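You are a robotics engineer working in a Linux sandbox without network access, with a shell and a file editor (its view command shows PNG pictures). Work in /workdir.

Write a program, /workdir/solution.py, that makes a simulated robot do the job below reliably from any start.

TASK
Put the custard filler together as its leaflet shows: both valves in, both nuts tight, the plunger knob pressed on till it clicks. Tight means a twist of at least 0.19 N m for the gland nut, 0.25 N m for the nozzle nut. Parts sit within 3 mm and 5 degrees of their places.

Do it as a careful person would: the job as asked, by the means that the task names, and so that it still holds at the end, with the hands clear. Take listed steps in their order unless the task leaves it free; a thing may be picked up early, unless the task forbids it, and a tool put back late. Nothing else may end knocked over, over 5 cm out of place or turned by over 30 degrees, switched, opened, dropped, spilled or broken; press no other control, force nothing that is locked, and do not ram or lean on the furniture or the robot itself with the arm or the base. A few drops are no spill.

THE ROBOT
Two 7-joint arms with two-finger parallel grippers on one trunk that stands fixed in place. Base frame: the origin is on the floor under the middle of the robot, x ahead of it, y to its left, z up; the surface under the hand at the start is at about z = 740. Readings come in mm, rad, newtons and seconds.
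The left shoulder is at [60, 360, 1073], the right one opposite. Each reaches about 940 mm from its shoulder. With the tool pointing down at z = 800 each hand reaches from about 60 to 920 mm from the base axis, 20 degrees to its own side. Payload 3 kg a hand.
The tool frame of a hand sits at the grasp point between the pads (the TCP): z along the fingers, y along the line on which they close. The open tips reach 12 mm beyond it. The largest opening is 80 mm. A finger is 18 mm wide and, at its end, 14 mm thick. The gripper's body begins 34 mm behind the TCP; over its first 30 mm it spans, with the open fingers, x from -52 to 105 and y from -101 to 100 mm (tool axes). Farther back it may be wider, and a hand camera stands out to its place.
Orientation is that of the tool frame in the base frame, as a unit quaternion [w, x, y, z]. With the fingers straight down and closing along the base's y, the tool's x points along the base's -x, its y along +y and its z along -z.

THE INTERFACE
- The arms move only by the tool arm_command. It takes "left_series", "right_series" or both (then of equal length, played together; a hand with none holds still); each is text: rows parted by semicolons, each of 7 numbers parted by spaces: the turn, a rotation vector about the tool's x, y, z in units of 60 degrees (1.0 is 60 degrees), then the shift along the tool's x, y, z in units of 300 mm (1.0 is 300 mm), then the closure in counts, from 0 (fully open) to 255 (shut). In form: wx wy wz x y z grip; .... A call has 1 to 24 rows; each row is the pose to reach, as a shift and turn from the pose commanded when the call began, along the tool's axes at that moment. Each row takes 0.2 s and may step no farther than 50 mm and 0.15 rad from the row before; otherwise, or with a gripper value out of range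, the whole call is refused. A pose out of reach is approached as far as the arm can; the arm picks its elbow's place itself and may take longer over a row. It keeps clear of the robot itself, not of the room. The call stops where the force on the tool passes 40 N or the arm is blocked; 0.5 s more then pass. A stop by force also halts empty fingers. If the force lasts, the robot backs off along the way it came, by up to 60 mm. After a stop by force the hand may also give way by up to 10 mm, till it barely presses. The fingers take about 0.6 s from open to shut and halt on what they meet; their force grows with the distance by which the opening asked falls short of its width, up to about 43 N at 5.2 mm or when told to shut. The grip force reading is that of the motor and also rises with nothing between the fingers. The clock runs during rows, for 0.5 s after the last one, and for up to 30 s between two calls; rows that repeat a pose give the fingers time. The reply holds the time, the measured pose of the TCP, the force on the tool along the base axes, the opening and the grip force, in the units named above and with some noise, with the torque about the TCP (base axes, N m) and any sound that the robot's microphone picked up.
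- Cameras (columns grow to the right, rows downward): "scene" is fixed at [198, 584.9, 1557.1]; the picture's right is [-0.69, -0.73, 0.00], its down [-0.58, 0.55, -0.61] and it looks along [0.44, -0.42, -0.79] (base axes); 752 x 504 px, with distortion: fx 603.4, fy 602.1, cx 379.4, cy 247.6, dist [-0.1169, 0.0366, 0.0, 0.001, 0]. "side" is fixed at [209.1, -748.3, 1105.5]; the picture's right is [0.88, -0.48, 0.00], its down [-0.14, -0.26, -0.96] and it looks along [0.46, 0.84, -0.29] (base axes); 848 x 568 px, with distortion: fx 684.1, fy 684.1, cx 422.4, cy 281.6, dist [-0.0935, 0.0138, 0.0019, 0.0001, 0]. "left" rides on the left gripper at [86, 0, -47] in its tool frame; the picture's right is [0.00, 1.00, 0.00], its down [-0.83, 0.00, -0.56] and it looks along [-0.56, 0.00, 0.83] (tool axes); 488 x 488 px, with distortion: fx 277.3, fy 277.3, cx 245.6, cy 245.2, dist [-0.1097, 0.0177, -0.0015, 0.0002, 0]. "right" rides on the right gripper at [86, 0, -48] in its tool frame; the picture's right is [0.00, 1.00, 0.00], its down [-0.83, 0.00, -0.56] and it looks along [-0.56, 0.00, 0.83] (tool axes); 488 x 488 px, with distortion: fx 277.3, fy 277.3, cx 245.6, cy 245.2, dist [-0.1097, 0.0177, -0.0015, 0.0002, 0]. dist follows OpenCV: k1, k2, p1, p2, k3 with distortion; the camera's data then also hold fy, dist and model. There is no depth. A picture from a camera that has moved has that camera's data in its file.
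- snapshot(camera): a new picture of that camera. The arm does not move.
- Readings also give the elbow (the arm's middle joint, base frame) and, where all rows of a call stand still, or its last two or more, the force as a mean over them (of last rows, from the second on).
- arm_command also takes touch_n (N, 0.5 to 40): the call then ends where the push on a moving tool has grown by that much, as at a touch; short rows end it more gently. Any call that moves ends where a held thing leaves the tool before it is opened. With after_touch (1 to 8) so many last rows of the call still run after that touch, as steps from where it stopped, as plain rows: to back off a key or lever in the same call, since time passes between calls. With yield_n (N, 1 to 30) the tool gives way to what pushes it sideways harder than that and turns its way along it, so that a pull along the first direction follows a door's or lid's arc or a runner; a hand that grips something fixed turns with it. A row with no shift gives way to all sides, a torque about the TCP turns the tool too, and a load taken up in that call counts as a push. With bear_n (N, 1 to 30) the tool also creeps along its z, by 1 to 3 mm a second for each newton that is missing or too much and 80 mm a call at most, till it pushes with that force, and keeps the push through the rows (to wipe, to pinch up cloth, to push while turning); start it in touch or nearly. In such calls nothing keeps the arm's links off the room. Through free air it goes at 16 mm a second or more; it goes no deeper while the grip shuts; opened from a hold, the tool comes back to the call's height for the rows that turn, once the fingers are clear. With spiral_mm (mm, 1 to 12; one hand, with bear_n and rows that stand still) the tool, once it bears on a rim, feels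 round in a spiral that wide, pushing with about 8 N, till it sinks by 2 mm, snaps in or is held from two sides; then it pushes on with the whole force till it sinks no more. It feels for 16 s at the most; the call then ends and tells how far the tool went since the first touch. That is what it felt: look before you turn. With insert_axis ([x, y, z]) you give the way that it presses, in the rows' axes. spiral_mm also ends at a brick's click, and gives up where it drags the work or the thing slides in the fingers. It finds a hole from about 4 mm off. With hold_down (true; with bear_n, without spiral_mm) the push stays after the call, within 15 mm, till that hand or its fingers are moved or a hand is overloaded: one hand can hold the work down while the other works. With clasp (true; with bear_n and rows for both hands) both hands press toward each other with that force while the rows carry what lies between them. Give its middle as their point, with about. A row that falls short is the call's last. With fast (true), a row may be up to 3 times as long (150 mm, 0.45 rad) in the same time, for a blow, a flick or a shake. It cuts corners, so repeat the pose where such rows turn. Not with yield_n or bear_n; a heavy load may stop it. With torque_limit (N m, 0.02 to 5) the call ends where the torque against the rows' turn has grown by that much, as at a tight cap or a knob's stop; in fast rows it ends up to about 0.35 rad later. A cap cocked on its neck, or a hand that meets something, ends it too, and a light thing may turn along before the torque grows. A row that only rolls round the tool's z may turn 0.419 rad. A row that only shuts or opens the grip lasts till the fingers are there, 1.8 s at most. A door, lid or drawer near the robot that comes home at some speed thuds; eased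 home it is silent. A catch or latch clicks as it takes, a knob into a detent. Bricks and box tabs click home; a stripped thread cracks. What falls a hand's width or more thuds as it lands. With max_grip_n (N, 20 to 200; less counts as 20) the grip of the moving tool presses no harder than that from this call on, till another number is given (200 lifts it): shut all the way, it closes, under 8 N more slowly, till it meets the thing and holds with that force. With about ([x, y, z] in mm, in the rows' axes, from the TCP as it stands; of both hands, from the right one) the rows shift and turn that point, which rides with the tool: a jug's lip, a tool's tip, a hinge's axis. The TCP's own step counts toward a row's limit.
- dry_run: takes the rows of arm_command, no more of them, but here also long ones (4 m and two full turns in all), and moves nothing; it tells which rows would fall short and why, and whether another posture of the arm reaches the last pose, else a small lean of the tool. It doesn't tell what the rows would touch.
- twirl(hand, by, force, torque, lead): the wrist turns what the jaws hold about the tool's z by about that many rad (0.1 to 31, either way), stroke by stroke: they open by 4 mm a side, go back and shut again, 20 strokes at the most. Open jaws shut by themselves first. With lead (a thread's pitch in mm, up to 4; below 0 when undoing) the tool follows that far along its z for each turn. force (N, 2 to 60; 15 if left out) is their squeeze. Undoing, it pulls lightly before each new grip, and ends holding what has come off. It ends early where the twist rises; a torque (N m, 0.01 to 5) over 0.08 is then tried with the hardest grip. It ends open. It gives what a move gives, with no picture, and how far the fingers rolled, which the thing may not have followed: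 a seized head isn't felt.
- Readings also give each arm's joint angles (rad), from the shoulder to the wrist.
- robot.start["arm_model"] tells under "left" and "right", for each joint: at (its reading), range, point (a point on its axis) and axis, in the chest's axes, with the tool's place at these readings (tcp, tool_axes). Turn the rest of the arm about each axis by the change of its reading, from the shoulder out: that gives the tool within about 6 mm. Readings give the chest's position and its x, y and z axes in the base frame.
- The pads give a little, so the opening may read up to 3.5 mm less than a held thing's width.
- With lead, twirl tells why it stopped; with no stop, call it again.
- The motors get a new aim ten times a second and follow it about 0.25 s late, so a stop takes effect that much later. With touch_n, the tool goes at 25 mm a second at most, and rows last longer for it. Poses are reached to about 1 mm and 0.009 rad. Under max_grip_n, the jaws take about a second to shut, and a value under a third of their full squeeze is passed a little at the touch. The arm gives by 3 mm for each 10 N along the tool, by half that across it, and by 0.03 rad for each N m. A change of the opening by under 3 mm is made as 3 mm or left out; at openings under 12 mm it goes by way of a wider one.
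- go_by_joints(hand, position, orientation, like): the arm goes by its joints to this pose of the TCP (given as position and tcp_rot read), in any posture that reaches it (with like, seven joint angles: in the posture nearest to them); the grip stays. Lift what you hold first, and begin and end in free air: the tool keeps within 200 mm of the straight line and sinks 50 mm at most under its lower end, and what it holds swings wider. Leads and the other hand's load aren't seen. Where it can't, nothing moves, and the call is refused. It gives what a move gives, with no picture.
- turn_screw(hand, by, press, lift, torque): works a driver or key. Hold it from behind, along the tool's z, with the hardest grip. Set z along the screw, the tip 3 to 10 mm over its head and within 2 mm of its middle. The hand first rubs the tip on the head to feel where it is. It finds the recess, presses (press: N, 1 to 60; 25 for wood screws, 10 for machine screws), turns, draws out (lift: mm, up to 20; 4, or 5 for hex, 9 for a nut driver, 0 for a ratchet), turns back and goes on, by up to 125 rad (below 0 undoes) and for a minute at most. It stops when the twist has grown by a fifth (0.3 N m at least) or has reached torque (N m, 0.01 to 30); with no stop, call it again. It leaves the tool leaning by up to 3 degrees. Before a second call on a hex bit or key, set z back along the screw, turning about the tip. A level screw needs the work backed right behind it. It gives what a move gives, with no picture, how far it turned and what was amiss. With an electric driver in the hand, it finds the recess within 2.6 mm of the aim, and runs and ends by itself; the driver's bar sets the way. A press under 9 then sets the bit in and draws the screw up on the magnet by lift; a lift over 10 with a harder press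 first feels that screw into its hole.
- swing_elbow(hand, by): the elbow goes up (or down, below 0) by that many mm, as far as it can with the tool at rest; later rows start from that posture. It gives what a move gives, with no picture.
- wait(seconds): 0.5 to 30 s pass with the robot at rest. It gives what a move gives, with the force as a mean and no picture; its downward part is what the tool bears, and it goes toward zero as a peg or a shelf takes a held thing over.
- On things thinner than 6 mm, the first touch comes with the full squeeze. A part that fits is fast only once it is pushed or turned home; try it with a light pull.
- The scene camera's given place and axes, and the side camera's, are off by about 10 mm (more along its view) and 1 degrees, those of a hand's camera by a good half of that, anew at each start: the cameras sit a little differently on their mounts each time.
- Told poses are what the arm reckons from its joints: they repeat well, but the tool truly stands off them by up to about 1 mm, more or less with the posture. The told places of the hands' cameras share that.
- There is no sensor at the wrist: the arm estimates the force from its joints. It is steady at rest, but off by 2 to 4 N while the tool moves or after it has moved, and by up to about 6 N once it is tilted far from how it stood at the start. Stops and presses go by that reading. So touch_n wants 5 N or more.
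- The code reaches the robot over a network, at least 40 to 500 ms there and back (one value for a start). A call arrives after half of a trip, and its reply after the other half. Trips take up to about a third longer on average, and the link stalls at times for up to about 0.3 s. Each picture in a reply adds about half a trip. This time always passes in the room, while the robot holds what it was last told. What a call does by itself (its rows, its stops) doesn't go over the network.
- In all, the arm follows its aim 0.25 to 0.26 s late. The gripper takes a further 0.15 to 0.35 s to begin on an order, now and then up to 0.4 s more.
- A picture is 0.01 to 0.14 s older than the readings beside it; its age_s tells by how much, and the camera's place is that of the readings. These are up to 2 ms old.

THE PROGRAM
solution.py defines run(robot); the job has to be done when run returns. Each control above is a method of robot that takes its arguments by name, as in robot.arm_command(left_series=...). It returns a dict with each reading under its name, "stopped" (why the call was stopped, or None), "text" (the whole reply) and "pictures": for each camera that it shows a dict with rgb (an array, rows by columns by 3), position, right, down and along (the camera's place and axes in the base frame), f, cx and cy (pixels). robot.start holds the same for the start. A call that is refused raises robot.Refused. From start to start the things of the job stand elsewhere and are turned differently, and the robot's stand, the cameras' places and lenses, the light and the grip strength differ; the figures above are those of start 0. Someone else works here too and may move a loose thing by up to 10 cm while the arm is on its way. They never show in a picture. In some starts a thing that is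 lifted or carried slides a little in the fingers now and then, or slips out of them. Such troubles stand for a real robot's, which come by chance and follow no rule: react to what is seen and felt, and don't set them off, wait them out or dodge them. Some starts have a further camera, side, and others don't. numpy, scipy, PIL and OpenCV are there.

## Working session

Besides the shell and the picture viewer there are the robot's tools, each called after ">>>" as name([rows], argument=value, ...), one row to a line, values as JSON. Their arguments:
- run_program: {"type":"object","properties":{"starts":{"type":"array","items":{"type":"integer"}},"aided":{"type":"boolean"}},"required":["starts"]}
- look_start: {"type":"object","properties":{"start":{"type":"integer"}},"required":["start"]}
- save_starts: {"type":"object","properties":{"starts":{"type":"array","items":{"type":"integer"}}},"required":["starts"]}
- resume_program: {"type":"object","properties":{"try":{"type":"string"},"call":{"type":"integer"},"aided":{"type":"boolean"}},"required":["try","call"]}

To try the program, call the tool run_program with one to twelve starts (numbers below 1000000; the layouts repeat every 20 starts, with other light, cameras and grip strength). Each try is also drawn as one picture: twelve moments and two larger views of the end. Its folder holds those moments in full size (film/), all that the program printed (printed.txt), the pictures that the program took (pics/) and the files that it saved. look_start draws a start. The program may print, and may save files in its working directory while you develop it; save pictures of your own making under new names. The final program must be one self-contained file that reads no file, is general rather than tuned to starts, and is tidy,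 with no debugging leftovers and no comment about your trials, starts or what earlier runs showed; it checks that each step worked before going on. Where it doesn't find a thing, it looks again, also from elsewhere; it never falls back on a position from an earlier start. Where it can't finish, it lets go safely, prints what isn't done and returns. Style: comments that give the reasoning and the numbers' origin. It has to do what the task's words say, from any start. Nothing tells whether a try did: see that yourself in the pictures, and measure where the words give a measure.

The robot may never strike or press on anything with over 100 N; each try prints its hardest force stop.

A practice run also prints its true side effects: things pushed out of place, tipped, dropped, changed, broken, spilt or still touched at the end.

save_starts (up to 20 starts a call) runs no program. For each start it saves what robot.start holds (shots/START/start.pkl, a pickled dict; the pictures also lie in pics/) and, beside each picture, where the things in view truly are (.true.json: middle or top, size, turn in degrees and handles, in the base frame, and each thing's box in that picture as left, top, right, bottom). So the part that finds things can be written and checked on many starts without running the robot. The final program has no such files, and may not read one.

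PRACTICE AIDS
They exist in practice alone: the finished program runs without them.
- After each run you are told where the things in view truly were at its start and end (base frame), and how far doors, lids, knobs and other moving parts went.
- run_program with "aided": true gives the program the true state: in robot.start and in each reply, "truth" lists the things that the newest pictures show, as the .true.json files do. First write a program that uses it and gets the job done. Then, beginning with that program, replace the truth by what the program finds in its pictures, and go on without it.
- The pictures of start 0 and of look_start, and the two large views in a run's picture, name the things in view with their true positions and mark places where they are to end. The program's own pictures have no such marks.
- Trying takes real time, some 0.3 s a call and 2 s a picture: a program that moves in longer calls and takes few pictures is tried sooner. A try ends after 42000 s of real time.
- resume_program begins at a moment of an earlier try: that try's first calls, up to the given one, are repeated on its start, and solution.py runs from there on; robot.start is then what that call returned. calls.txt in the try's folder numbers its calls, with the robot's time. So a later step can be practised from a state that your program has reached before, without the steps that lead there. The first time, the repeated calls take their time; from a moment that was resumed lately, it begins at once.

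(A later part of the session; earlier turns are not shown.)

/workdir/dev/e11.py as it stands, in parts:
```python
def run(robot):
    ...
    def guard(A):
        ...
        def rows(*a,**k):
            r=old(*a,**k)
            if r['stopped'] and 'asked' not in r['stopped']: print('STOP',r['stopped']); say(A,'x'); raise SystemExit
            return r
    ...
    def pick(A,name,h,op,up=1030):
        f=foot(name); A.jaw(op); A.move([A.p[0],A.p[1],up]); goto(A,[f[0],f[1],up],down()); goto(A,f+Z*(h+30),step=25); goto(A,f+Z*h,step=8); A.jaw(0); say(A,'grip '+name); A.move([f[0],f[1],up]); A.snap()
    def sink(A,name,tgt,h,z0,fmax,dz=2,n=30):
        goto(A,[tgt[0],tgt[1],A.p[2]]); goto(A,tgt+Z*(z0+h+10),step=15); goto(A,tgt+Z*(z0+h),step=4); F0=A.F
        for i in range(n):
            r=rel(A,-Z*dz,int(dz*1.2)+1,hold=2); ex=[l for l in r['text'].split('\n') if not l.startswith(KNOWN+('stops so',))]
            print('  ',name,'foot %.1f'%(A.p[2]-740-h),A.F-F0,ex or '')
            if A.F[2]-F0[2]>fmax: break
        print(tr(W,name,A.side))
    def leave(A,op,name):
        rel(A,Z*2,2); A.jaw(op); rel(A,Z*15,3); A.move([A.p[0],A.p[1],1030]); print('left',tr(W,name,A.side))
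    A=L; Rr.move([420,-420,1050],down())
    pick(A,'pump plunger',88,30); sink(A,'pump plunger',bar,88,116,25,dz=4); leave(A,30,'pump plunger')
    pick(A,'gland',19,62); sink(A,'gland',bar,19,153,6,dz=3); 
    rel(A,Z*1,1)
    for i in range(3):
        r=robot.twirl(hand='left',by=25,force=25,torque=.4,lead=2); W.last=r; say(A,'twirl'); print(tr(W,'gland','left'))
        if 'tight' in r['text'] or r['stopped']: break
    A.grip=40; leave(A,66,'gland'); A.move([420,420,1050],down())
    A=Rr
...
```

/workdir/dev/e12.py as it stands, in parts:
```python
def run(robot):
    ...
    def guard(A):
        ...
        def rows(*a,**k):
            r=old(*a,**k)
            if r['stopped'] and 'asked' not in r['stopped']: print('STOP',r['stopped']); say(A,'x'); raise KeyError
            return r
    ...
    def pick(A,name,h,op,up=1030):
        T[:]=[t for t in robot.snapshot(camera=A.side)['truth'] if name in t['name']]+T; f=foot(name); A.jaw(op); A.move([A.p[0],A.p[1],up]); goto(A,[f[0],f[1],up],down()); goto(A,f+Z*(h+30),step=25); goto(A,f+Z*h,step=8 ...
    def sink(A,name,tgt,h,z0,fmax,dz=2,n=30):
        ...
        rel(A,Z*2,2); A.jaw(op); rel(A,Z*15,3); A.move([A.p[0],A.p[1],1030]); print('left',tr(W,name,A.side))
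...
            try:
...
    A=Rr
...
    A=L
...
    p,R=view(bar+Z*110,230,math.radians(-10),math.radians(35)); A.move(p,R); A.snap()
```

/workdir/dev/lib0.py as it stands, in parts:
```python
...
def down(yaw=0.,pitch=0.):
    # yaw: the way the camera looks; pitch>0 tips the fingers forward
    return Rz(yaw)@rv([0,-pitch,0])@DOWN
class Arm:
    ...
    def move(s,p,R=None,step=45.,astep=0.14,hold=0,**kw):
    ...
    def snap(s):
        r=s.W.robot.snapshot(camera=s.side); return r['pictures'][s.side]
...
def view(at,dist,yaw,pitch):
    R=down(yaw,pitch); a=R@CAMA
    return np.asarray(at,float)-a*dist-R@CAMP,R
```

>>> run_program(starts=[17], aided=true)

```text
start 17: the program ran to its end; ended at 234 s after 102 calls; force stops 0; side effects: none; picture: runs/013_start17/film.png
truly, at the start (base frame, mm): filler pump base middle [658.0, -22.0, 796.0], turned -91.0 degrees; poppet valve middle [550.0, -29.0, 757.0], turned 64.0 degrees; poppet valve middle [624.0, -267.0, 767.0], turned 37.0 degrees; pump plunger middle [557.0, 187.0, 800.0], turned -131.0 degrees; dose collar middle [752.0, -207.0, 757.0], turned -26.0 degrees; filling nozzle middle [590.0, -329.0, 789.0], turned 63.0 degrees; custard hopper middle [661.0, 324.0, 816.0], turned -88.0 degrees; hopper lid middle [474.0, 211.0, 764.0], turned 156.0 degrees; gland nut middle [491.0, 340.0, 758.0], turned -167.0 degrees; plunger knob middle [707.0, -329.0, 766.0], turned 60.0 degrees; nozzle nut middle [645.0, -415.0, 758.0], turned -90.0 degrees; hopper board middle [597.0, 291.0, 755.0], turned -88.0 degrees; nozzle board middle [655.0, -330.0, 747.0], turned -90.0 degrees; filler leaflet middle [960.0, 170.0, 873.0], turned -104.0 degrees
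truly, at the end (base frame, mm): filler pump base middle [658.0, -22.0, 796.0], turned -91.0 degrees; poppet valve middle [550.0, -29.0, 757.0], turned 64.0 degrees; poppet valve middle [624.0, -267.0, 767.0], turned 37.0 degrees; pump plunger middle [658.0, -22.0, 838.0], turned -124.0 degrees; dose collar middle [763.0, -217.0, 757.0], turned 2.0 degrees; filling nozzle middle [590.0, -329.0, 789.0], turned 63.0 degrees; custard hopper middle [661.0, 324.0, 816.0], turned -88.0 degrees; hopper lid middle [474.0, 211.0, 764.0], turned 156.0 degrees; gland nut middle [658.0, -22.0, 850.0], turned -166.0 degrees; plunger knob middle [707.0, -329.0, 766.0], turned 60.0 degrees; nozzle nut middle [645.0, -415.0, 758.0], turned -90.0 degrees; nozzle board middle [655.0, -330.0, 747.0], turned -90.0 degrees; hopper board middle [597.0, 291.0, 755.0], turned -88.0 degrees; filler leaflet middle [960.0, 170.0, 873.0], turned -104.0 degrees
 foot 108.4 [0.5 0.7 0.2] 
   pump plunger foot 104.2 [-1.4 -0.5 -0.3] 
   pump plunger foot 99.8 [-1.8  0.5 -0.3] 
   pump plunger foot 96.6 [-3.  -0.5 -0.7] 
   pump plunger foot 91.9 [-2.8 -2.7  0. ] 
   pump plunger foot 88.5 [-2.  -2.1  1.2] 
   pump plunger foot 84.7 [-0.3 -1.7  0.5] 
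   pump plunger foot 80.1 [-1.6 -1.   0.7] 
   pump plunger foot 75.9 [-1.9 -1.8  0. ] 
   pump plunger foot 72.5 [-1.4 -0.2 -0.4] 
   pump plunger foot 68.0 [-1.1  0.   0.4] 
   pump plunger foot 64.6 [-1.3 -0.7 -0.1] 
   pump plunger foot 60.3 [-2.1 -1.8 -0.3] 
   pump plunger foot 55.9 [-1.9  0.3  0. ] 
   pump plunger foot 51.8 [-1.6  0.2 -0.6] 
   pump plunger foot 48.4 [-0.5  0.3  0. ] 
   pump plunger foot 47.7 [-2.4  1.4  6.2] 
   pump plunger foot 47.7 [-3.6  1.1 12.4] 
   pump plunger foot 47.7 [-4.8  1.6 18.9] 
   pump plunger foot 47.5 [-5.2  3.4 24.8] 
   pump plunger foot 42.7 [-5.7  3.7 23.5] 
   pump plunger foot 37.5 [-4.1  3.8 20.4] 
   pump plunger foot 37.1 [-4.7  4.6 27.5] 
[([658.0, -23.0, 838.0], -124.0, 0)]
left [([658.0, -22.0, 838.0], -124.0, 0)]
grip gland t=90.8 [491.2 339.7 769.1] F [ 1.3  0.7 -2.4] T [-0.05  0.02  0.02] w 46.6 g 26.9  
   gland foot 149.6 [-0.9  0.1  1. ] 
   gland foot 147.3 [-1.7 -0.9  0.6] 
   gland foot 143.5 [-1.8  0.   0.2] 
   gland foot 141.4 [-0.7 -0.6  1.3] 
   gland foot 138.1 [-1.  -0.9  0.4] 
   gland foot 134.7 [-1.3  0.7  1.6] 
   gland foot 132.1 [-0.1  0.3  2.1] 
   gland foot 129.0 [-0.8  0.4  2. ] 
   gland foot 125.8 [-0.7  0.7  2. ] 
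   gland foot 122.5 [-1.8  1.3  1.3] 
   gland foot 119.9 [-0.1  0.7  0.9] 
   gland foot 117.6 [-0.9  1.6  1.2] 
   gland foot 113.9 [-0.2  1.9  1.4] 
   gland foot 111.3 [0.  1.3 1.3] 
   gland foot 108.2 [-0.1  2.2  1.4] 
   gland foot 107.4 [-4.1  0.5  5.8] 
   gland foot 107.4 [-6.2  2.1 11.2] 
[([658.0, -22.0, 856.0], -167.0, 0)]
twirl t=208.1 [658.2 -21.6 861. ] F [ 0.4  1.4 -1. ] T [-0.11  0.07  0.04] w 70.1 g 0.2 the twist at the wrist rose to the torque asked for fingers rolled: 18.972 | strokes: 8
[([658.0, -22.0, 850.0], -166.0, 0)]
left [([658.0, -22.0, 850.0], -166.0, 0)]
grip collar t=232.4 [ 751.8 -207.1  764.9] F [ 0.1 -1.5 -0.3] T [0.02 0.12 0.08] w 24.2 g 27.2  
STOP stopped in row 5 (right hand): the held thing left the tool; the commanded pose is now the measured one
x t=233.9 [ 751.7 -207.   944.4] F [ 1.1 -0.5  1.7] T [0.05 0.11 0.04] w 0.0 g 20.9 stopped in row 5 (right hand): the held thing left the tool; the commanded pose is now the measured one
```

```bash
cd /workdir; tail -12 runs/013_start17/calls.txt | tr '\n' ';'; python3 - <<'E'
s=open('dev/e11.py').read()
a=s.index("    A=L; Rr.move"); 
head=s[:a].replace("raise SystemExit","raise KeyError")
head=head.replace("f=foot(name);","T[:]=[t for t in robot.snapshot(camera=A.side)['truth'] if name in t['name']]+T; f=foot(name);")
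s=head+'''    def do(A,name,h,op,tgt,z0,fmax,dz,up=1030):
        for k in range(3):
            try:
                pick(A,name,h,op,up); sink(A,name,tgt,h,z0,fmax,dz=dz); leave(A,op,name); return
            except KeyError: pass
    A=Rr
    do(A,'collar',15,40,bar,150,10,4)
    do(A,'knob',25,62,bar,149,28,1.5); A.move([420,-420,1050],down())
    A=L
    do(A,'custard hopper',122,76,inl,71,20,2,1090)
    do(A,'lid',27,40,inl,185,20,1.5)
    p,R=view(bar+Z*110,230,math.radians(-10),math.radians(35)); A.move(p,R); A.snap()
'''
open('dev/e12.py','w').write(s)
E
cat dev/lib0.py dev/aid.py dev/e12.py > solution.py
```

```text
91 213.4 s snapshot;92 217.5 s arm_command;93 219.5 s arm_command;94 220.3 s arm_command;95 223.4 s arm_command;96 225.2 s arm_command;97 227.8 s arm_command;98 228.8 s arm_command;99 230.2 s arm_command;100 231.2 s arm_command;101 232.4 s arm_command;102 233.9 s arm_command;
```

>>> resume_program(try="013_start17", call=92, aided=true)

```text
start 17: the program ran to its end; ended at 433 s after 161 calls; force stops 0; side effects: none; picture: runs/014_start17/film.png
truly, at the start (base frame, mm): filler pump base middle [658.0, -22.0, 796.0], turned -91.0 degrees; poppet valve middle [550.0, -29.0, 757.0], turned 64.0 degrees; poppet valve middle [624.0, -267.0, 767.0], turned 37.0 degrees; pump plunger middle [557.0, 187.0, 800.0], turned -131.0 degrees; dose collar middle [752.0, -207.0, 757.0], turned -26.0 degrees; filling nozzle middle [590.0, -329.0, 789.0], turned 63.0 degrees; custard hopper middle [661.0, 324.0, 816.0], turned -88.0 degrees; hopper lid middle [474.0, 211.0, 764.0], turned 156.0 degrees; gland nut middle [491.0, 340.0, 758.0], turned -167.0 degrees; plunger knob middle [707.0, -329.0, 766.0], turned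 60.0 degrees; nozzle nut middle [645.0, -415.0, 758.0], turned -90.0 degrees; hopper board middle [597.0, 291.0, 755.0], turned -88.0 degrees; nozzle board middle [655.0, -330.0, 747.0], turned -90.0 degrees; filler leaflet middle [960.0, 170.0, 873.0], turned -104.0 degrees
truly, at the end (base frame, mm): filler pump base middle [658.0, -22.0, 796.0], turned -91.0 degrees; poppet valve middle [550.0, -29.0, 757.0], turned 64.0 degrees; poppet valve middle [624.0, -267.0, 767.0], turned 37.0 degrees; pump plunger middle [658.0, -22.0, 838.0], turned -124.0 degrees; dose collar middle [658.0, -22.0, 866.0], turned -15.0 degrees; filling nozzle middle [590.0, -329.0, 789.0], turned 63.0 degrees; custard hopper middle [660.0, 59.0, 856.0], turned -88.0 degrees; hopper lid middle [660.0, 59.0, 929.0], turned 152.0 degrees; gland nut middle [658.0, -22.0, 850.0], turned -166.0 degrees; plunger knob middle [658.0, -22.0, 890.0], turned 58.0 degrees; nozzle nut middle [645.0, -415.0, 758.0], turned -90.0 degrees; hopper board middle [597.0, 291.0, 755.0], turned -88.0 degrees; nozzle board middle [655.0, -330.0, 747.0], turned -90.0 degrees
2 -0.9 -0.6] 
   knob foot 145.5 [ 0.6 -0.7 -0.9] 
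   knob foot 144.5 [ 0.5 -0.4 -0.3] 
   knob foot 143.4 [ 0.8 -0.4  0.2] 
   knob foot 141.2 [ 1.  -1.2 -0.3] 
   knob foot 140.3 [ 1.5 -1.5 -0.6] 
   knob foot 137.9 [ 1.1 -1.3  0.1] 
   knob foot 136.8 [ 1.6 -0.9  0.4] 
   knob foot 136.1 [ 1.5 -0.6  0.5] 
   knob foot 134.7 [ 0.5 -1.1  3. ] 
   knob foot 134.7 [ 0.3 -1.2  4.7] 
   knob foot 134.6 [ 0.3 -1.4  7.9] 
   knob foot 134.6 [-0.4 -2.2 10. ] 
   knob foot 134.6 [-0.4 -2.  11.4] 
   knob foot 134.5 [-1.7 -2.2 14.5] 
   knob foot 134.5 [-2.2 -2.6 16.3] 
   knob foot 133.7 [-4.1 -3.7 18.2] ['heard: snap']
   knob foot 133.7 [-4.  -3.6 19.7] 
   knob foot 133.7 [-5.5 -4.4 23.1] 
   knob foot 133.7 [-6.3 -4.9 24.9] 
   knob foot 133.6 [-7.9 -5.9 28.4] 
[([659.0, -22.0, 891.0], 58.0, 1)]
left [([658.0, -22.0, 891.0], 58.0, 0)]
grip custard hopper t=339.6 [661.  324.  871.7] F [0.9 0.8 0. ] T [-0.09  0.1  -0.07] w 57.9 g 27.1  
   custard hopper foot 69.2 [ 1.5  0.7 -0.1] 
   custard hopper foot 67.1 [0.7 1.  0.3] 
   custard hopper foot 65.2 [-0.1  0.3  0. ] 
   custard hopper foot 63.2 [0.7 1.  0. ] 
   custard hopper foot 61.1 [ 0.   0.6 -0.4] 
   custard hopper foot 59.1 [-0.1  0.1 -1.2] 
   custard hopper foot 57.3 [-0.7  0.8 -0.8] 
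   custard hopper foot 55.3 [-1.   0.7 -1.5] 
   custard hopper foot 53.3 [-1.3  0.5 -1.4] 
   custard hopper foot 51.5 [-1.4  1.  -1. ] 
   custard hopper foot 49.7 [-0.7  1.   0.2] 
   custard hopper foot 49.7 [-1.5  1.2  4.3] 
   custard hopper foot 49.7 [-3.1  1.8  8.1] 
   custard hopper foot 49.7 [-4.2  3.  11.7] 
   custard hopper foot 49.7 [-5.1  3.5 15.4] 
   custard hopper foot 49.6 [-4.4  3.6 18.4] 
   custard hopper foot 49.6 [-5.   3.8 21.8] 
[([660.0, 59.0, 856.0], -88.0, 0)]
left [([660.0, 59.0, 856.0], -88.0, 0)]
grip lid t=395.1 [473.9 211.2 776.7] F [ 0.7  3.  -1.7] T [-0.3   0.06 -0.1 ] w 19.0 g 26.5  
   lid foot 184.0 [-0.8  0.7  0. ] 
   lid foot 182.1 [-0.2  0.5 -1.1] 
   lid foot 180.6 [0.2 0.6 0.2] 
   lid foot 179.6 [1.3 0.3 0.1] 
   lid foot 178.0 [ 1.3 -0.2  0.1] 
   lid foot 175.8 [ 0.6 -0.9  0.6] 
   lid foot 175.1 [ 0.1 -0.4  0.7] 
   lid foot 175.0 [ 0.2 -0.9  4.4] 
   lid foot 175.0 [-0.8  0.3  6.8] 
   lid foot 174.9 [-0.4 -0.1  8.4] 
   lid foot 174.9 [-1.   0.3 11.8] 
   lid foot 174.9 [-1.7  0.6 13.7] 
   lid foot 174.9 [-2.9  1.4 17.4] 
   lid foot 174.9 [-3.3  1.8 19. ] 
   lid foot 174.9 [-3.2  3.1 23.2] 
[([660.0, 59.0, 930.0], 152.0, 0)]
left [([660.0, 59.0, 929.0], 152.0, 0)]
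```

```bash
cd /workdir; head -16 runs/014_start17/printed.txt | cut -c1-150; ls runs/014_start17/pics | tail -2; python3 - <<'E'
import cv2,glob
f=sorted(glob.glob('/workdir/runs/014_start17/pics/*left.png'))[-1]
cv2.imwrite('/workdir/pics/a.png',cv2.resize(cv2.imread(f)[::-1,::-1][90:400,100:400],None,fx=2,fy=2,interpolation=cv2.INTER_CUBIC))
E
```

```text
grip collar t=231.1 [ 751.8 -207.1  765.1] F [0.8 0.7 2.4] T [-0.04  0.08  0.12] w 24.2 g 27.5  
   collar foot 146.1 [ 0.1  0.2 -0.7] 
   collar foot 142.3 [ 0.3 -0.6 -1.2] 
   collar foot 137.6 [ 0.4 -0.7 -0.7] 
   collar foot 134.3 [-0.1 -1.1 -0.8] 
   collar foot 130.2 [-0.2 -1.8 -0.2] 
   collar foot 126.5 [-0.4 -1.1  0. ] 
   collar foot 122.3 [ 0.  -0.9 -0.6] 
   collar foot 121.9 [-0.4 -1.   5.6] 
   collar foot 121.9 [-3.3 -2.5 12.9] 
[([659.0, -21.0, 866.0], -15.0, 0)]
left [([659.0, -22.0, 866.0], -15.0, 0)]
grip knob t=277.9 [ 706.6 -329.   774.6] F [ 0.5 -1.3 -1.7] T [0.05 0.15 0.07] w 42.6 g 26.4  
   knob foot 147.8 [-0.2 -0.9 -0.6] 
   knob foot 145.5 [ 0.6 -0.7 -0.9] 
   knob foot 144.5 [ 0.5 -0.4 -0.3] 
289_left.json
289_left.png
```

View /workdir/pics/a.png

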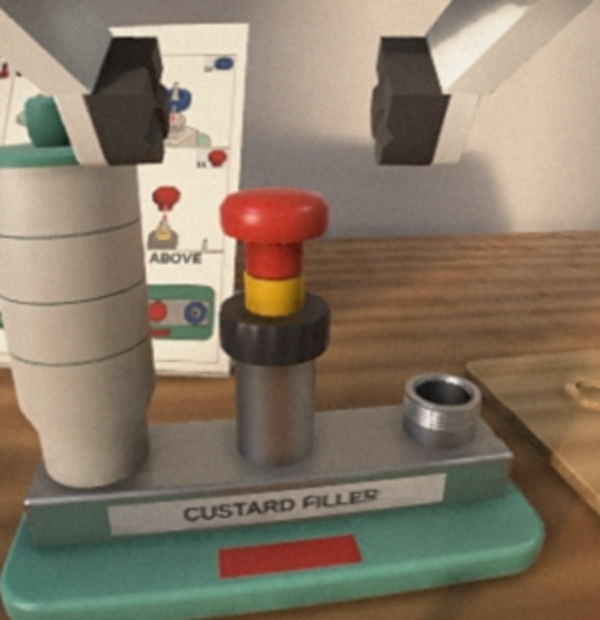

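```bash
cd /workdir; ls; ls dev; cat dev/lib0.py; cat dev/aid.py
```

```text
dev
pics
runs
shots
solution.py
start0
summ.py
aid.py
ba.py
cal2.pkl
e1.py
e10.py
e11.py
e12.py
e2.py
e3.py
e4.py
e5.py
e6.py
e7.py
e8.py
e9.py
gripview.py
lib0.py
shape.pkl
shapefit.py
shapes.py
sor0.py
import numpy as np, cv2, math, pickle, time
from scipy.spatial.transform import Rotation as Rot
def unit(v):
    v=np.asarray(v,float); return v/np.linalg.norm(v)
def q2R(q): return Rot.from_quat([q[1],q[2],q[3],q[0]]).as_matrix()
def R2q(R):
    q=Rot.from_matrix(R).as_quat(); return [q[3],q[0],q[1],q[2]]
def rv(v): return Rot.from_rotvec(np.asarray(v,float)).as_matrix()
def Rz(a): return rv([0,0,a])
DOWN=np.diag([-1.,1.,-1.])
def down(yaw=0.,pitch=0.):
    # yaw: the way the camera looks; pitch>0 tips the fingers forward
    return Rz(yaw)@rv([0,-pitch,0])@DOWN
class Arm:
    def __init__(s,W,side):
        s.W=W; s.side=side; s.grip=0
    @property
    def p(s): return np.array(s.W.last[s.side+'_position'],float)
    @property
    def R(s): return q2R(s.W.last[s.side+'_tcp_rot'])
    @property
    def F(s): return np.array(s.W.last[s.side+'_contact_force'],float)
    @property
    def T(s): return np.array(s.W.last[s.side+'_torque'],float)
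    @property
    def width(s): return s.W.last[s.side+'_width']
    @property
    def q(s): return np.array(s.W.last[s.side+'_joint angles'],float)
    def rows(s,rows,**kw):
        txt='; '.join(' '.join('%.5f'%v for v in list(np.asarray(w)/(math.pi/3))+list(np.asarray(d)/300.))+' %d'%g for w,d,g in rows)
        r=s.W.robot.arm_command(**{s.side+'_series':txt},**kw); s.W.last=r; return r
    def move(s,p,R=None,step=45.,astep=0.14,hold=0,**kw):
        if R is None: R=s.R
        while True:
            p0,R0=s.p,s.R
            d=R0.T@(np.asarray(p,float)-p0); w=Rot.from_matrix(R0.T@R).as_rotvec()
            n=max(1,int(math.ceil(max(np.linalg.norm(d)/step,np.linalg.norm(w)/astep))))
            m=min(n,24-hold)
            rows=[(w*(i+1)/n,d*(i+1)/n,s.grip) for i in range(m)]
            rows+=[rows[-1]]*hold
            r=s.rows(rows,**kw)
            if m==n or r['stopped']: return r
    def jaw(s,mm,n=1,**kw):
        s.grip=int(round(np.clip(255*(1-mm/80.),0,255)))
        return s.rows([(np.zeros(3),np.zeros(3),s.grip)]*n,**kw)
    def look(s,cam,at,yaw,**kw):
        # put the camera at cam, looking at `at`
        pass
    def snap(s):
        r=s.W.robot.snapshot(camera=s.side); return r['pictures'][s.side]
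class World:
    def __init__(s,robot):
        s.robot=robot; s.last=robot.start
        s.L=Arm(s,'left'); s.Rt=Arm(s,'right')
CAMP=np.array([86.,0,-47.]); CAMA=unit([-0.56,0,0.83])
def view(at,dist,yaw,pitch):
    R=down(yaw,pitch); a=R@CAMA
    return np.asarray(at,float)-a*dist-R@CAMP,R
np.set_printoptions(suppress=True,precision=2,linewidth=200)
KNOWN=('clock','left_','right_','chest','left joints','right joints')
def say(A,tag,r=None):
    r=r or A.W.last
    extra=[l for l in r['text'].split('\n') if not l.startswith(KNOWN+('stops so far','stopped'))]
    print(tag,'t=%.1f'%r['clock'],A.p,'F',A.F,'T',A.T,'w',A.width,'g',r[A.side+'_finger_force'],(r['stopped'] or '')[:110],' | '.join(extra))
def truth(W,name,cam='scene'):
    r=W.robot.snapshot(camera=cam); o=[t for t in r['truth'] if name in t['name']]
    for t in o: print('   TRUE',t['name'],t['centre'],t['yaw'],t['tilt'],{k:v for k,v in t.items() if k not in('name','centre','yaw','tilt','size','foot_top_z')})
    return o
def goto(A,p,R=None,**kw):
    r=A.move(p,R,**kw); return A.move(p,R,hold=1)
def port(b,k): return np.array(b['centre'][:2]+[740.])+Rz(math.radians(b['yaw']))@[82.*k,0,0]
Z=np.array([0,0,1.])

def hold(A,n=3,**kw): return A.rows([(np.zeros(3),np.zeros(3),A.grip)]*n,**kw)
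def rel(A,d,n=1,hold=0,**kw):
    d=A.R.T@np.asarray(d,float); rows=[(np.zeros(3),d*(i+1)/n,A.grip) for i in range(n)]
    return A.rows(rows+[rows[-1]]*hold,**kw)
def tr(W,name,cam):
    o=[t for t in W.robot.snapshot(camera=cam)['truth'] if name in t['name']]
    return [(t['centre'],t['yaw'],t['tilt']) for t in o]
def nutpose(c,yaw,pitch=-22,xg=4):
    R=down(math.radians(yaw),math.radians(pitch)); return np.asarray(c,float)-R@[xg,0,12],R
def verbose(A):
    old=A.rows
    def rows(*a,**k):
        r=old(*a,**k); say(A,'  .'); return r
    A.rows=rows
def turn(A,c,ang,dz=0,n=None,hold=0,**kw):
    n=n or max(1,int(math.ceil(abs(ang)/8))); p,R=A.p,A.R; rows=[]
    for i in range(1,n+1):
        a=math.radians(ang)*i/n; q=c+Rz(a)@(p-c)+Z*dz*i/n
        rows.append((R.T@Z*a,R.T@(q-p),A.grip))
    return A.rows(rows+[rows[-1]]*hold,**kw)
def yawof(A):
    y=A.R[:,1]; return math.degrees(math.atan2(-y[0],y[1]))
```

```bash
cd /workdir; cat dev/sor0.py; cat dev/shapefit.py; cat summ.py
```

```text
import sys; sys.path.insert(0,'/workdir/dev')
from lib0 import *
from scipy.optimize import least_squares
class View:
    def __init__(s,pic):
        s.rgb=pic['rgb']; s.img=cv2.GaussianBlur(pic['rgb'].astype(np.float32),(0,0),0.6)
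        U,_,V=np.linalg.svd(np.column_stack([pic['right'],pic['down'],pic['along']])); s.C0=U@V; s.c0=np.array(pic['position'],float)
        s.f=np.array([pic['f'],pic['fy']]); s.pp=np.array([pic['cx'],pic['cy']]); s.D=np.array(pic['dist'],float)
    def pose(s,m): return s.C0@rv(m[:3]),s.c0+s.C0@m[3:6]
    def project(s,X,m):
        C,c=s.pose(m); P=(X-c)@C; x=P[:,0]/P[:,2]; y=P[:,1]/P[:,2]; r=x*x+y*y; k1,k2,p1,p2,k3=s.D
        g=1+r*(k1+r*(k2+r*k3))
        return np.c_[x*g+2*p1*x*y+p2*(r+2*x*x),y*g+p1*(r+2*y*y)+2*p2*x*y]*s.f+s.pp
    def rays(s,uv,m):
        K=np.array([[s.f[0],0,s.pp[0]],[0,s.f[1],s.pp[1]],[0,0,1]])
        n=cv2.undistortPointsIter(np.asarray(uv,float).reshape(-1,1,2),K,s.D,None,None,(3,30,1e-8))[:,0]
        C,c=s.pose(m); return c,np.c_[n,np.ones(len(n))]@C.T
def hidden(prof,X,c,eps=0.5):
    d=c-X; L=np.linalg.norm(d,axis=1,keepdims=True); d=d/L
    r0,z0=prof[:-1].T; dr,dz=np.diff(prof,axis=0).T; dz=np.where(np.abs(dz)<1e-2,1e-2,dz); k=dr/dz
    a0=r0+k*(X[:,2:3]-z0); a1=k*d[:,2:3]
    A=(d[:,:2]**2).sum(1,keepdims=True)-a1*a1; B=(X[:,:2]*d[:,:2]).sum(1,keepdims=True)-a0*a1; Cc=(X[:,:2]**2).sum(1,keepdims=True)-a0*a0
    D=B*B-A*Cc; ok=D>0; D=np.sqrt(np.abs(D)); out=np.zeros(len(X),bool)
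    for sg in(-1,1):
        t=(-B+sg*D)/np.where(np.abs(A)<1e-12,1e-12,A); u=(X[:,2:3]+t*d[:,2:3]-z0)/dz
        out|=(ok&(t>eps)&(t<L)&(u>=0)&(u<=1)).any(1)
    return out
def edges(prof,sharp,c,step=1.5):
    """prof runs bottom-centre, outwards, up, inwards. returns k,t,phi,kind"""
    d=np.diff(prof,axis=0); L=np.linalg.norm(d,axis=1); N=np.c_[d[:,1],-d[:,0]]/L[:,None]
    rc=math.hypot(c[0],c[1]); pc=math.atan2(c[1],c[0]); out=[]
    for k in range(1,len(prof)-1):
        r,z=prof[k]
        if r<.5: continue
        ph=np.linspace(0,2*np.pi,max(12,int(2*np.pi*r/step)),endpoint=False)
        f=[n[0]*(rc*np.cos(ph-pc)-r)+n[1]*(c[2]-z)>0 for n in N[k-1:k+1]]
        convex=d[k-1,0]*d[k,1]-d[k-1,1]*d[k,0]>0
        sil=(f[0]!=f[1])&convex; keep=sil|(f[0]&f[1]&sharp[k])
        out+=[(k,0,p,0) for p in ph[keep]]
    for k,n in enumerate(N):
        if abs(n[0])<.05: continue
        q=(n[0]*prof[k,0]+n[1]*(prof[k,1]-c[2]))/(n[0]*rc)
        if abs(q)>=1 or n[0]<0: continue
        m=max(1,int(L[k]/step))
        out+=[(k,(i+.5)/m,pc+sg*math.acos(q),1) for i in range(m) for sg in(-1,1)]
    E=np.array(out); X,T=pts(prof,E)
    k=E[:,0].astype(int); n=np.where(E[:,3:4]>0,N[k],N[k]+N[k-1]); n/=np.linalg.norm(n,axis=1,keepdims=True)
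    n3=np.c_[n[:,0]*np.cos(E[:,2]),n[:,0]*np.sin(E[:,2]),n[:,1]]
    return E[~hidden(prof,X+0.15*n3,c,0.01)]
def pts(prof,E):
    k=E[:,0].astype(int); d=prof[k+1]-prof[k]; rz=prof[k]+d*E[:,1:2]; cs,sn=np.cos(E[:,2]),np.sin(E[:,2])
    X=np.c_[rz[:,0]*cs,rz[:,0]*sn,rz[:,1]]
    T=np.where(E[:,3:4]>0,np.c_[d[:,0]*cs,d[:,0]*sn,d[:,1]],np.c_[-sn,cs,0*cs]); return X,T/np.linalg.norm(T,axis=1,keepdims=True)
def measure(v,uv,n,reach):
    s=np.arange(-reach-1,reach+1.01,.5); P=uv[:,None]+n[:,None]*s[None,:,None]; t=np.c_[-n[:,1],n[:,0]][:,None]
    I=sum(cv2.remap(v.img,(P+t*a).astype(np.float32),None,cv2.INTER_CUBIC,borderMode=cv2.BORDER_REPLICATE) for a in(-1,0,1))/3
    G=np.linalg.norm(I[:,2:]-I[:,:-2],axis=2); s=s[1:-1]
    pk=(G[:,1:-1]>=G[:,:-2])&(G[:,1:-1]>G[:,2:]); S=np.where(pk,np.sqrt(G[:,1:-1])*np.exp(-.5*(s[1:-1]/(reach*.8))**2),0)
    j=S.argmax(1)+1; i=np.arange(len(j)); a,b,c=G[i,j-1],G[i,j],G[i,j+1]
    off=s[j]+.25*(a-c)/np.minimum(a-2*b+c,-1e-6)
    return off,np.where(S.max(1)>0,np.clip((b-2.5)/8,0,1),0)
from shapes import *
np.set_printoptions(suppress=True,linewidth=200,precision=2)
def P(*a): return np.array([x[:2] for x in a],float),np.array([len(x)>2 for x in a])
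S=1
def port(p,top):
    return P((0,p['blk']),(p['ro'],p['blk'],S),(p['ro'],p[top]-p['ch']),(p['ro']-p['ch'],p[top]),(p['rm'],p[top],S),(p['ri'],p[top]-p['cd'],S),(p['ri'],p['fl'],S),(p['rh'],p['fl'],S),(0,p['fl']))
SH={
'inlet':(dict(blk=46,ro=19,ch=.6,t=67,rm=15.7,ri=13.6,cd=2.5,fl=50,rh=5),lambda p:port(p,'t')),
'outlet':(dict(blk=46,ro=19,ch=.6,t=67,rm=15.7,ri=13.6,cd=2.5,fl=50,rh=5),lambda p:port(p,'t')),
'barrel':(dict(blk=46,ro=18.5,ch=.6,t=110.5,rm=15.7,ri=13.6,cd=2.5,fl=50,rh=5),lambda p:port(p,'t')),
'valve':(dict(r0=9.5,r1=12.5,z1=3,z2=6,z3=9,rs=5.7,h=34,ch=1),lambda p:P((0,0),(p['r0'],0,S),(p['r1'],p['z1']),(p['r1'],p['z2'],S),(p['rs'],p['z3']),(p['rs'],p['h']-p['ch']),(p['rs']-p['ch'],p['h'],S),(0,p['h']))),
'plunger':(dict(r0=11,r1=13,z1=2,za=6.5,zb=9.5,z2=15,z3=16,rs=6,h=100,ch=1),lambda p:P((0,0),(p['r0'],0),(p['r1'],p['z1']),(p['r1'],p['za'],S),(p['r1'],p['zb'],S),(p['r1'],p['z2']),(p['r1']-1,p['z3'],S),(p['rs'],p['z3'],S),(p['rs'],p['h']-p['ch']),(p['rs']-p['ch'],p['h'],S),(0,p['h']))),
'collar':(dict(ro=12.5,ri=6.7,h=15),lambda p:P((p['ri'],7.5),(p['ri'],0,S),(p['ro'],0,S),(p['ro'],p['h'],S),(p['ri'],p['h'],S),(p['ri'],7.5))),
'nozzle':(dict(r0=12.5,z1=6,rf=17.5,z2=8.5,rb=12,z3=20,r4=9.5,z4=32,r5=4.5,z5=50,rt=3,h=78,ri=2),lambda p:P((0,0),(p['r0'],0),(p['r0'],p['z1']),(p['rf'],p['z1']),(p['rf'],p['z2'],S),(p['rb'],p['z2'],S),(p['rb'],p['z3']),(p['r4'],p['z4']),(p['r5'],p['z5']),(p['rt'],p['h'],S),(p['ri'],p['h'],S),(p['ri'],60),(0,60))),
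'hopper':(dict(r0=23,z1=18,z2=30,ro=29,r2=29,h=132,ri=26.5,la=47,lb=70,lc=93),lambda p:P((0,0),(p['r0'],0),(p['r0'],p['z1']),(p['r2'],p['z2']),(p['ro'],p['h'],S),(p['ri'],p['h'],S),(p['ri'],30),(0,30))),
'lid':(dict(r0=25,z1=6,ro=29.5,z2=9,r3=27.5,z3=11,rk=10,h=29,ch=1.5),lambda p:P((0,0),(p['r0'],0),(p['r0'],p['z1']),(p['ro'],p['z1']),(p['ro'],p['z2']),(p['r3'],p['z3']),(p['rk'],p['z3']),(p['rk'],p['h']-p['ch']),(p['rk']-p['ch'],p['h']),(0,p['h']))),
'gland':(dict(ro=23.7,ri=6.7,h=17),lambda p:P((p['ri'],14),(19,14),(19,0),(p['ro'],0),(p['ro'],p['h'],S),(p['ri'],p['h'],S),(p['ri'],14))),
'nut':(dict(ro=23.7,ri=13,h=17),lambda p:P((p['ri'],14),(19,14),(19,0),(p['ro'],0),(p['ro'],p['h'],S),(p['ri'],p['h'],S),(p['ri'],14))),
'knob':(dict(rh=11,z1=13,r2=18,z2=15,ro=22,z3=20,z4=25,r5=19,z5=30,r6=12,h=33),lambda p:P((0,0),(p['rh'],0),(p['rh'],p['z1']),(p['r2'],p['z2']),(p['ro'],p['z3']),(p['ro'],p['z4']),(p['r5'],p['z5']),(p['r6'],p['h']),(0,p['h']))),
}
OB=[('inlet',[576.3,-55.2,740],[0,2,3,11][:3]),('barrel',[499,-27.6,740],[4,5,6,7,8,9,14]),('outlet',[422.3,.1,740],[8,9,10,11]),('valve',[495,-260,750],[16,17,18,19]),('plunger',[446,222,750],[20,21,22,23]),
('collar',[397,-382,752.5],[24,25,26,27]),('nozzle',[554,-265,750],[28,29,30,31]),('hopper',[613,361,750],[32,33,34,35]),('lid',[459,443,750],[36,37,38,39]),('gland',[666,179,740],[40,41,42,43]),('knob',[630,-360,750],[44,45,46,47]),('nut',[499,-393,750],[48,49,50,51])]
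print([ (i,log[i][0]) for i in range(0,52,4)])
OB=[(n,np.array(p,float),v) for n,p,v in OB]
RO={n:np.eye(3) for n,_,_ in OB}
RO['collar']=Rz(math.radians(89))@rv([math.pi/2,0,0])
cen={n:p.copy() for n,p,_ in OB}
cen['collar']=cen['collar']-RO['collar'][:,2]*7.5
par={n:dict(SH[n][0]) for n in SH}
dv={i:np.zeros(3) for i in range(52)}
def draw(name,i,k=4,half=70):
    v=V[i]; m=M[log[i][2]]; prof,sh=SH[name][1](par[name]); c=(v.pose(m)[1]-cen[name]-dv[i])@RO[name]
    E=edges(prof,sh,c,1.5); uv=v.project(pts(prof,E)[0]@RO[name].T+cen[name]+dv[i],m)
    o=(uv.min(0)+uv.max(0))/2; half=int(max(np.ptp(uv,axis=0).max()/2+8,20)); k=190/half
    A=np.array([[-k,0,190+k*o[0]],[0,-k,190+k*o[1]]]); im=cv2.warpAffine(v.rgb[:,:,::-1],A,(380,380),flags=cv2.INTER_CUBIC)
    for p in np.c_[uv,np.ones(len(uv))]@A.T: cv2.circle(im,(int(p[0]*16),int(p[1]*16)),14,(255,255,0),-1,cv2.LINE_AA,4)
    return im
def fit(names,reach,shape,mount,sv=0.0):
    data=[]
    for n,_,vs in OB:
        if n not in names: continue
        prof,sh=SH[n][1](par[n])
        for i in vs:
            v=V[i]; m=M[log[i][2]]; R=RO[n]; o=cen[n]+dv[i]; E=edges(prof,sh,(v.pose(m)[1]-o)@R,2.0); X,Tn=pts(prof,E)
            uv=v.project(X@R.T+o,m); t=v.project((X+.1*Tn)@R.T+o,m)-uv; t/=np.linalg.norm(t,axis=1,keepdims=True); nn=np.c_[t[:,1],-t[:,0]]
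            off,w=measure(v,uv,nn,reach); w=w*((uv>5)&(uv<482)).all(1)
            data.append((n,i,E,nn,uv+nn*off[:,None],w))
    keys=[(n,k) for n in names for k in par[n]] if shape else []; vs=sorted({d[1] for d in data}) if sv else []
    def unpack(x):
        k=0; m={}
        for s in M: m[s]=M[s]+(x[k:k+6]*[.01,.01,.01,1,1,1] if mount else 0); k+=6
        c={}
        for n in names: c[n]=cen[n]+x[k:k+3]*[1,1,0 if n!='collar' else 1]; k+=3
        p={n:dict(par[n]) for n in names}
        for n,a in keys: p[n][a]+=x[k]; k+=1
        d=dict(dv)
        for i in vs: d[i]=dv[i]+x[k:k+3]; k+=3
        return m,c,p,d
    def res(x):
        m,c,p,d=unpack(x); prof={n:SH[n][1](p[n])[0] for n in names}
        r=[w*((V[i].project(pts(prof[n],E)[0]@RO[n].T+c[n]+d[i],m[log[i][2]])-q)*nn).sum(1) for n,i,E,nn,q,w in data]
        r=np.concatenate(r); s=reach/5; r=np.sign(r)*s*np.sqrt(np.log1p((r/s)**2))
        return np.concatenate([r,x*.05,[(p[n][a]-SH[n][0][a])*.3 for n,a in keys]]+[d[i]/sv for i in vs])
    r=least_squares(res,np.zeros(12+3*len(names)+len(keys)+3*len(vs)),max_nfev=6,diff_step=None); m,c,p,d=unpack(r.x)
    M.update(m); cen.update(c); par.update(p); dv.update(d); return np.sqrt(np.mean(r.fun**2))
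if __name__=='__main__':
    easy=['inlet','barrel','outlet','valve','lid','gland','knob','nut','collar']
    for reach in (14,10,8,6,4): print(fit(easy,reach,False,True),M)
    for reach in (4,3,2,2): print(fit(easy,reach,True,True),M)
    hard=['plunger','nozzle','hopper']
    for reach in (6,4): print(fit(hard,reach,False,False))
    for reach in (4,3,2,2): print(fit(hard,reach,True,False))
    for n in SH: print(n,cen[n],{k:round(float(v),2) for k,v in par[n].items()})
    pickle.dump((M,cen,par,dv),open('shape.pkl','wb'))
    ims=[draw(n,i) for n,_,vs in OB for i in (vs[0],vs[-1] if n not in('barrel','inlet') else vs[2+(n=='barrel')])]
    cv2.imwrite('../pics/s0.png',np.vstack([np.hstack(ims[i*6:i*6+6]) for i in range(4)]))
import json,glob,pickle,sys
for s in map(int,sys.argv[1:]):
    T={}
    d=pickle.load(open(f'shots/{s}/start.pkl','rb'))
    print('---',s,list(d['pictures']),d['left_position'],d['right_position'])
    for f in sorted(glob.glob(f'shots/{s}/pics/*.true.json')):
        for t in json.load(open(f))['things']:
            if 'size' not in t: print(t); continue
            T[(t['name'],tuple(t['centre']))]=t
    for k in sorted(T):
        t=T[k]; print('  ',t['name'].ljust(17),[int(v) for v in t['centre']],int(t['yaw']),t['tilt'],int(t['foot_top_z'][0]))
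```

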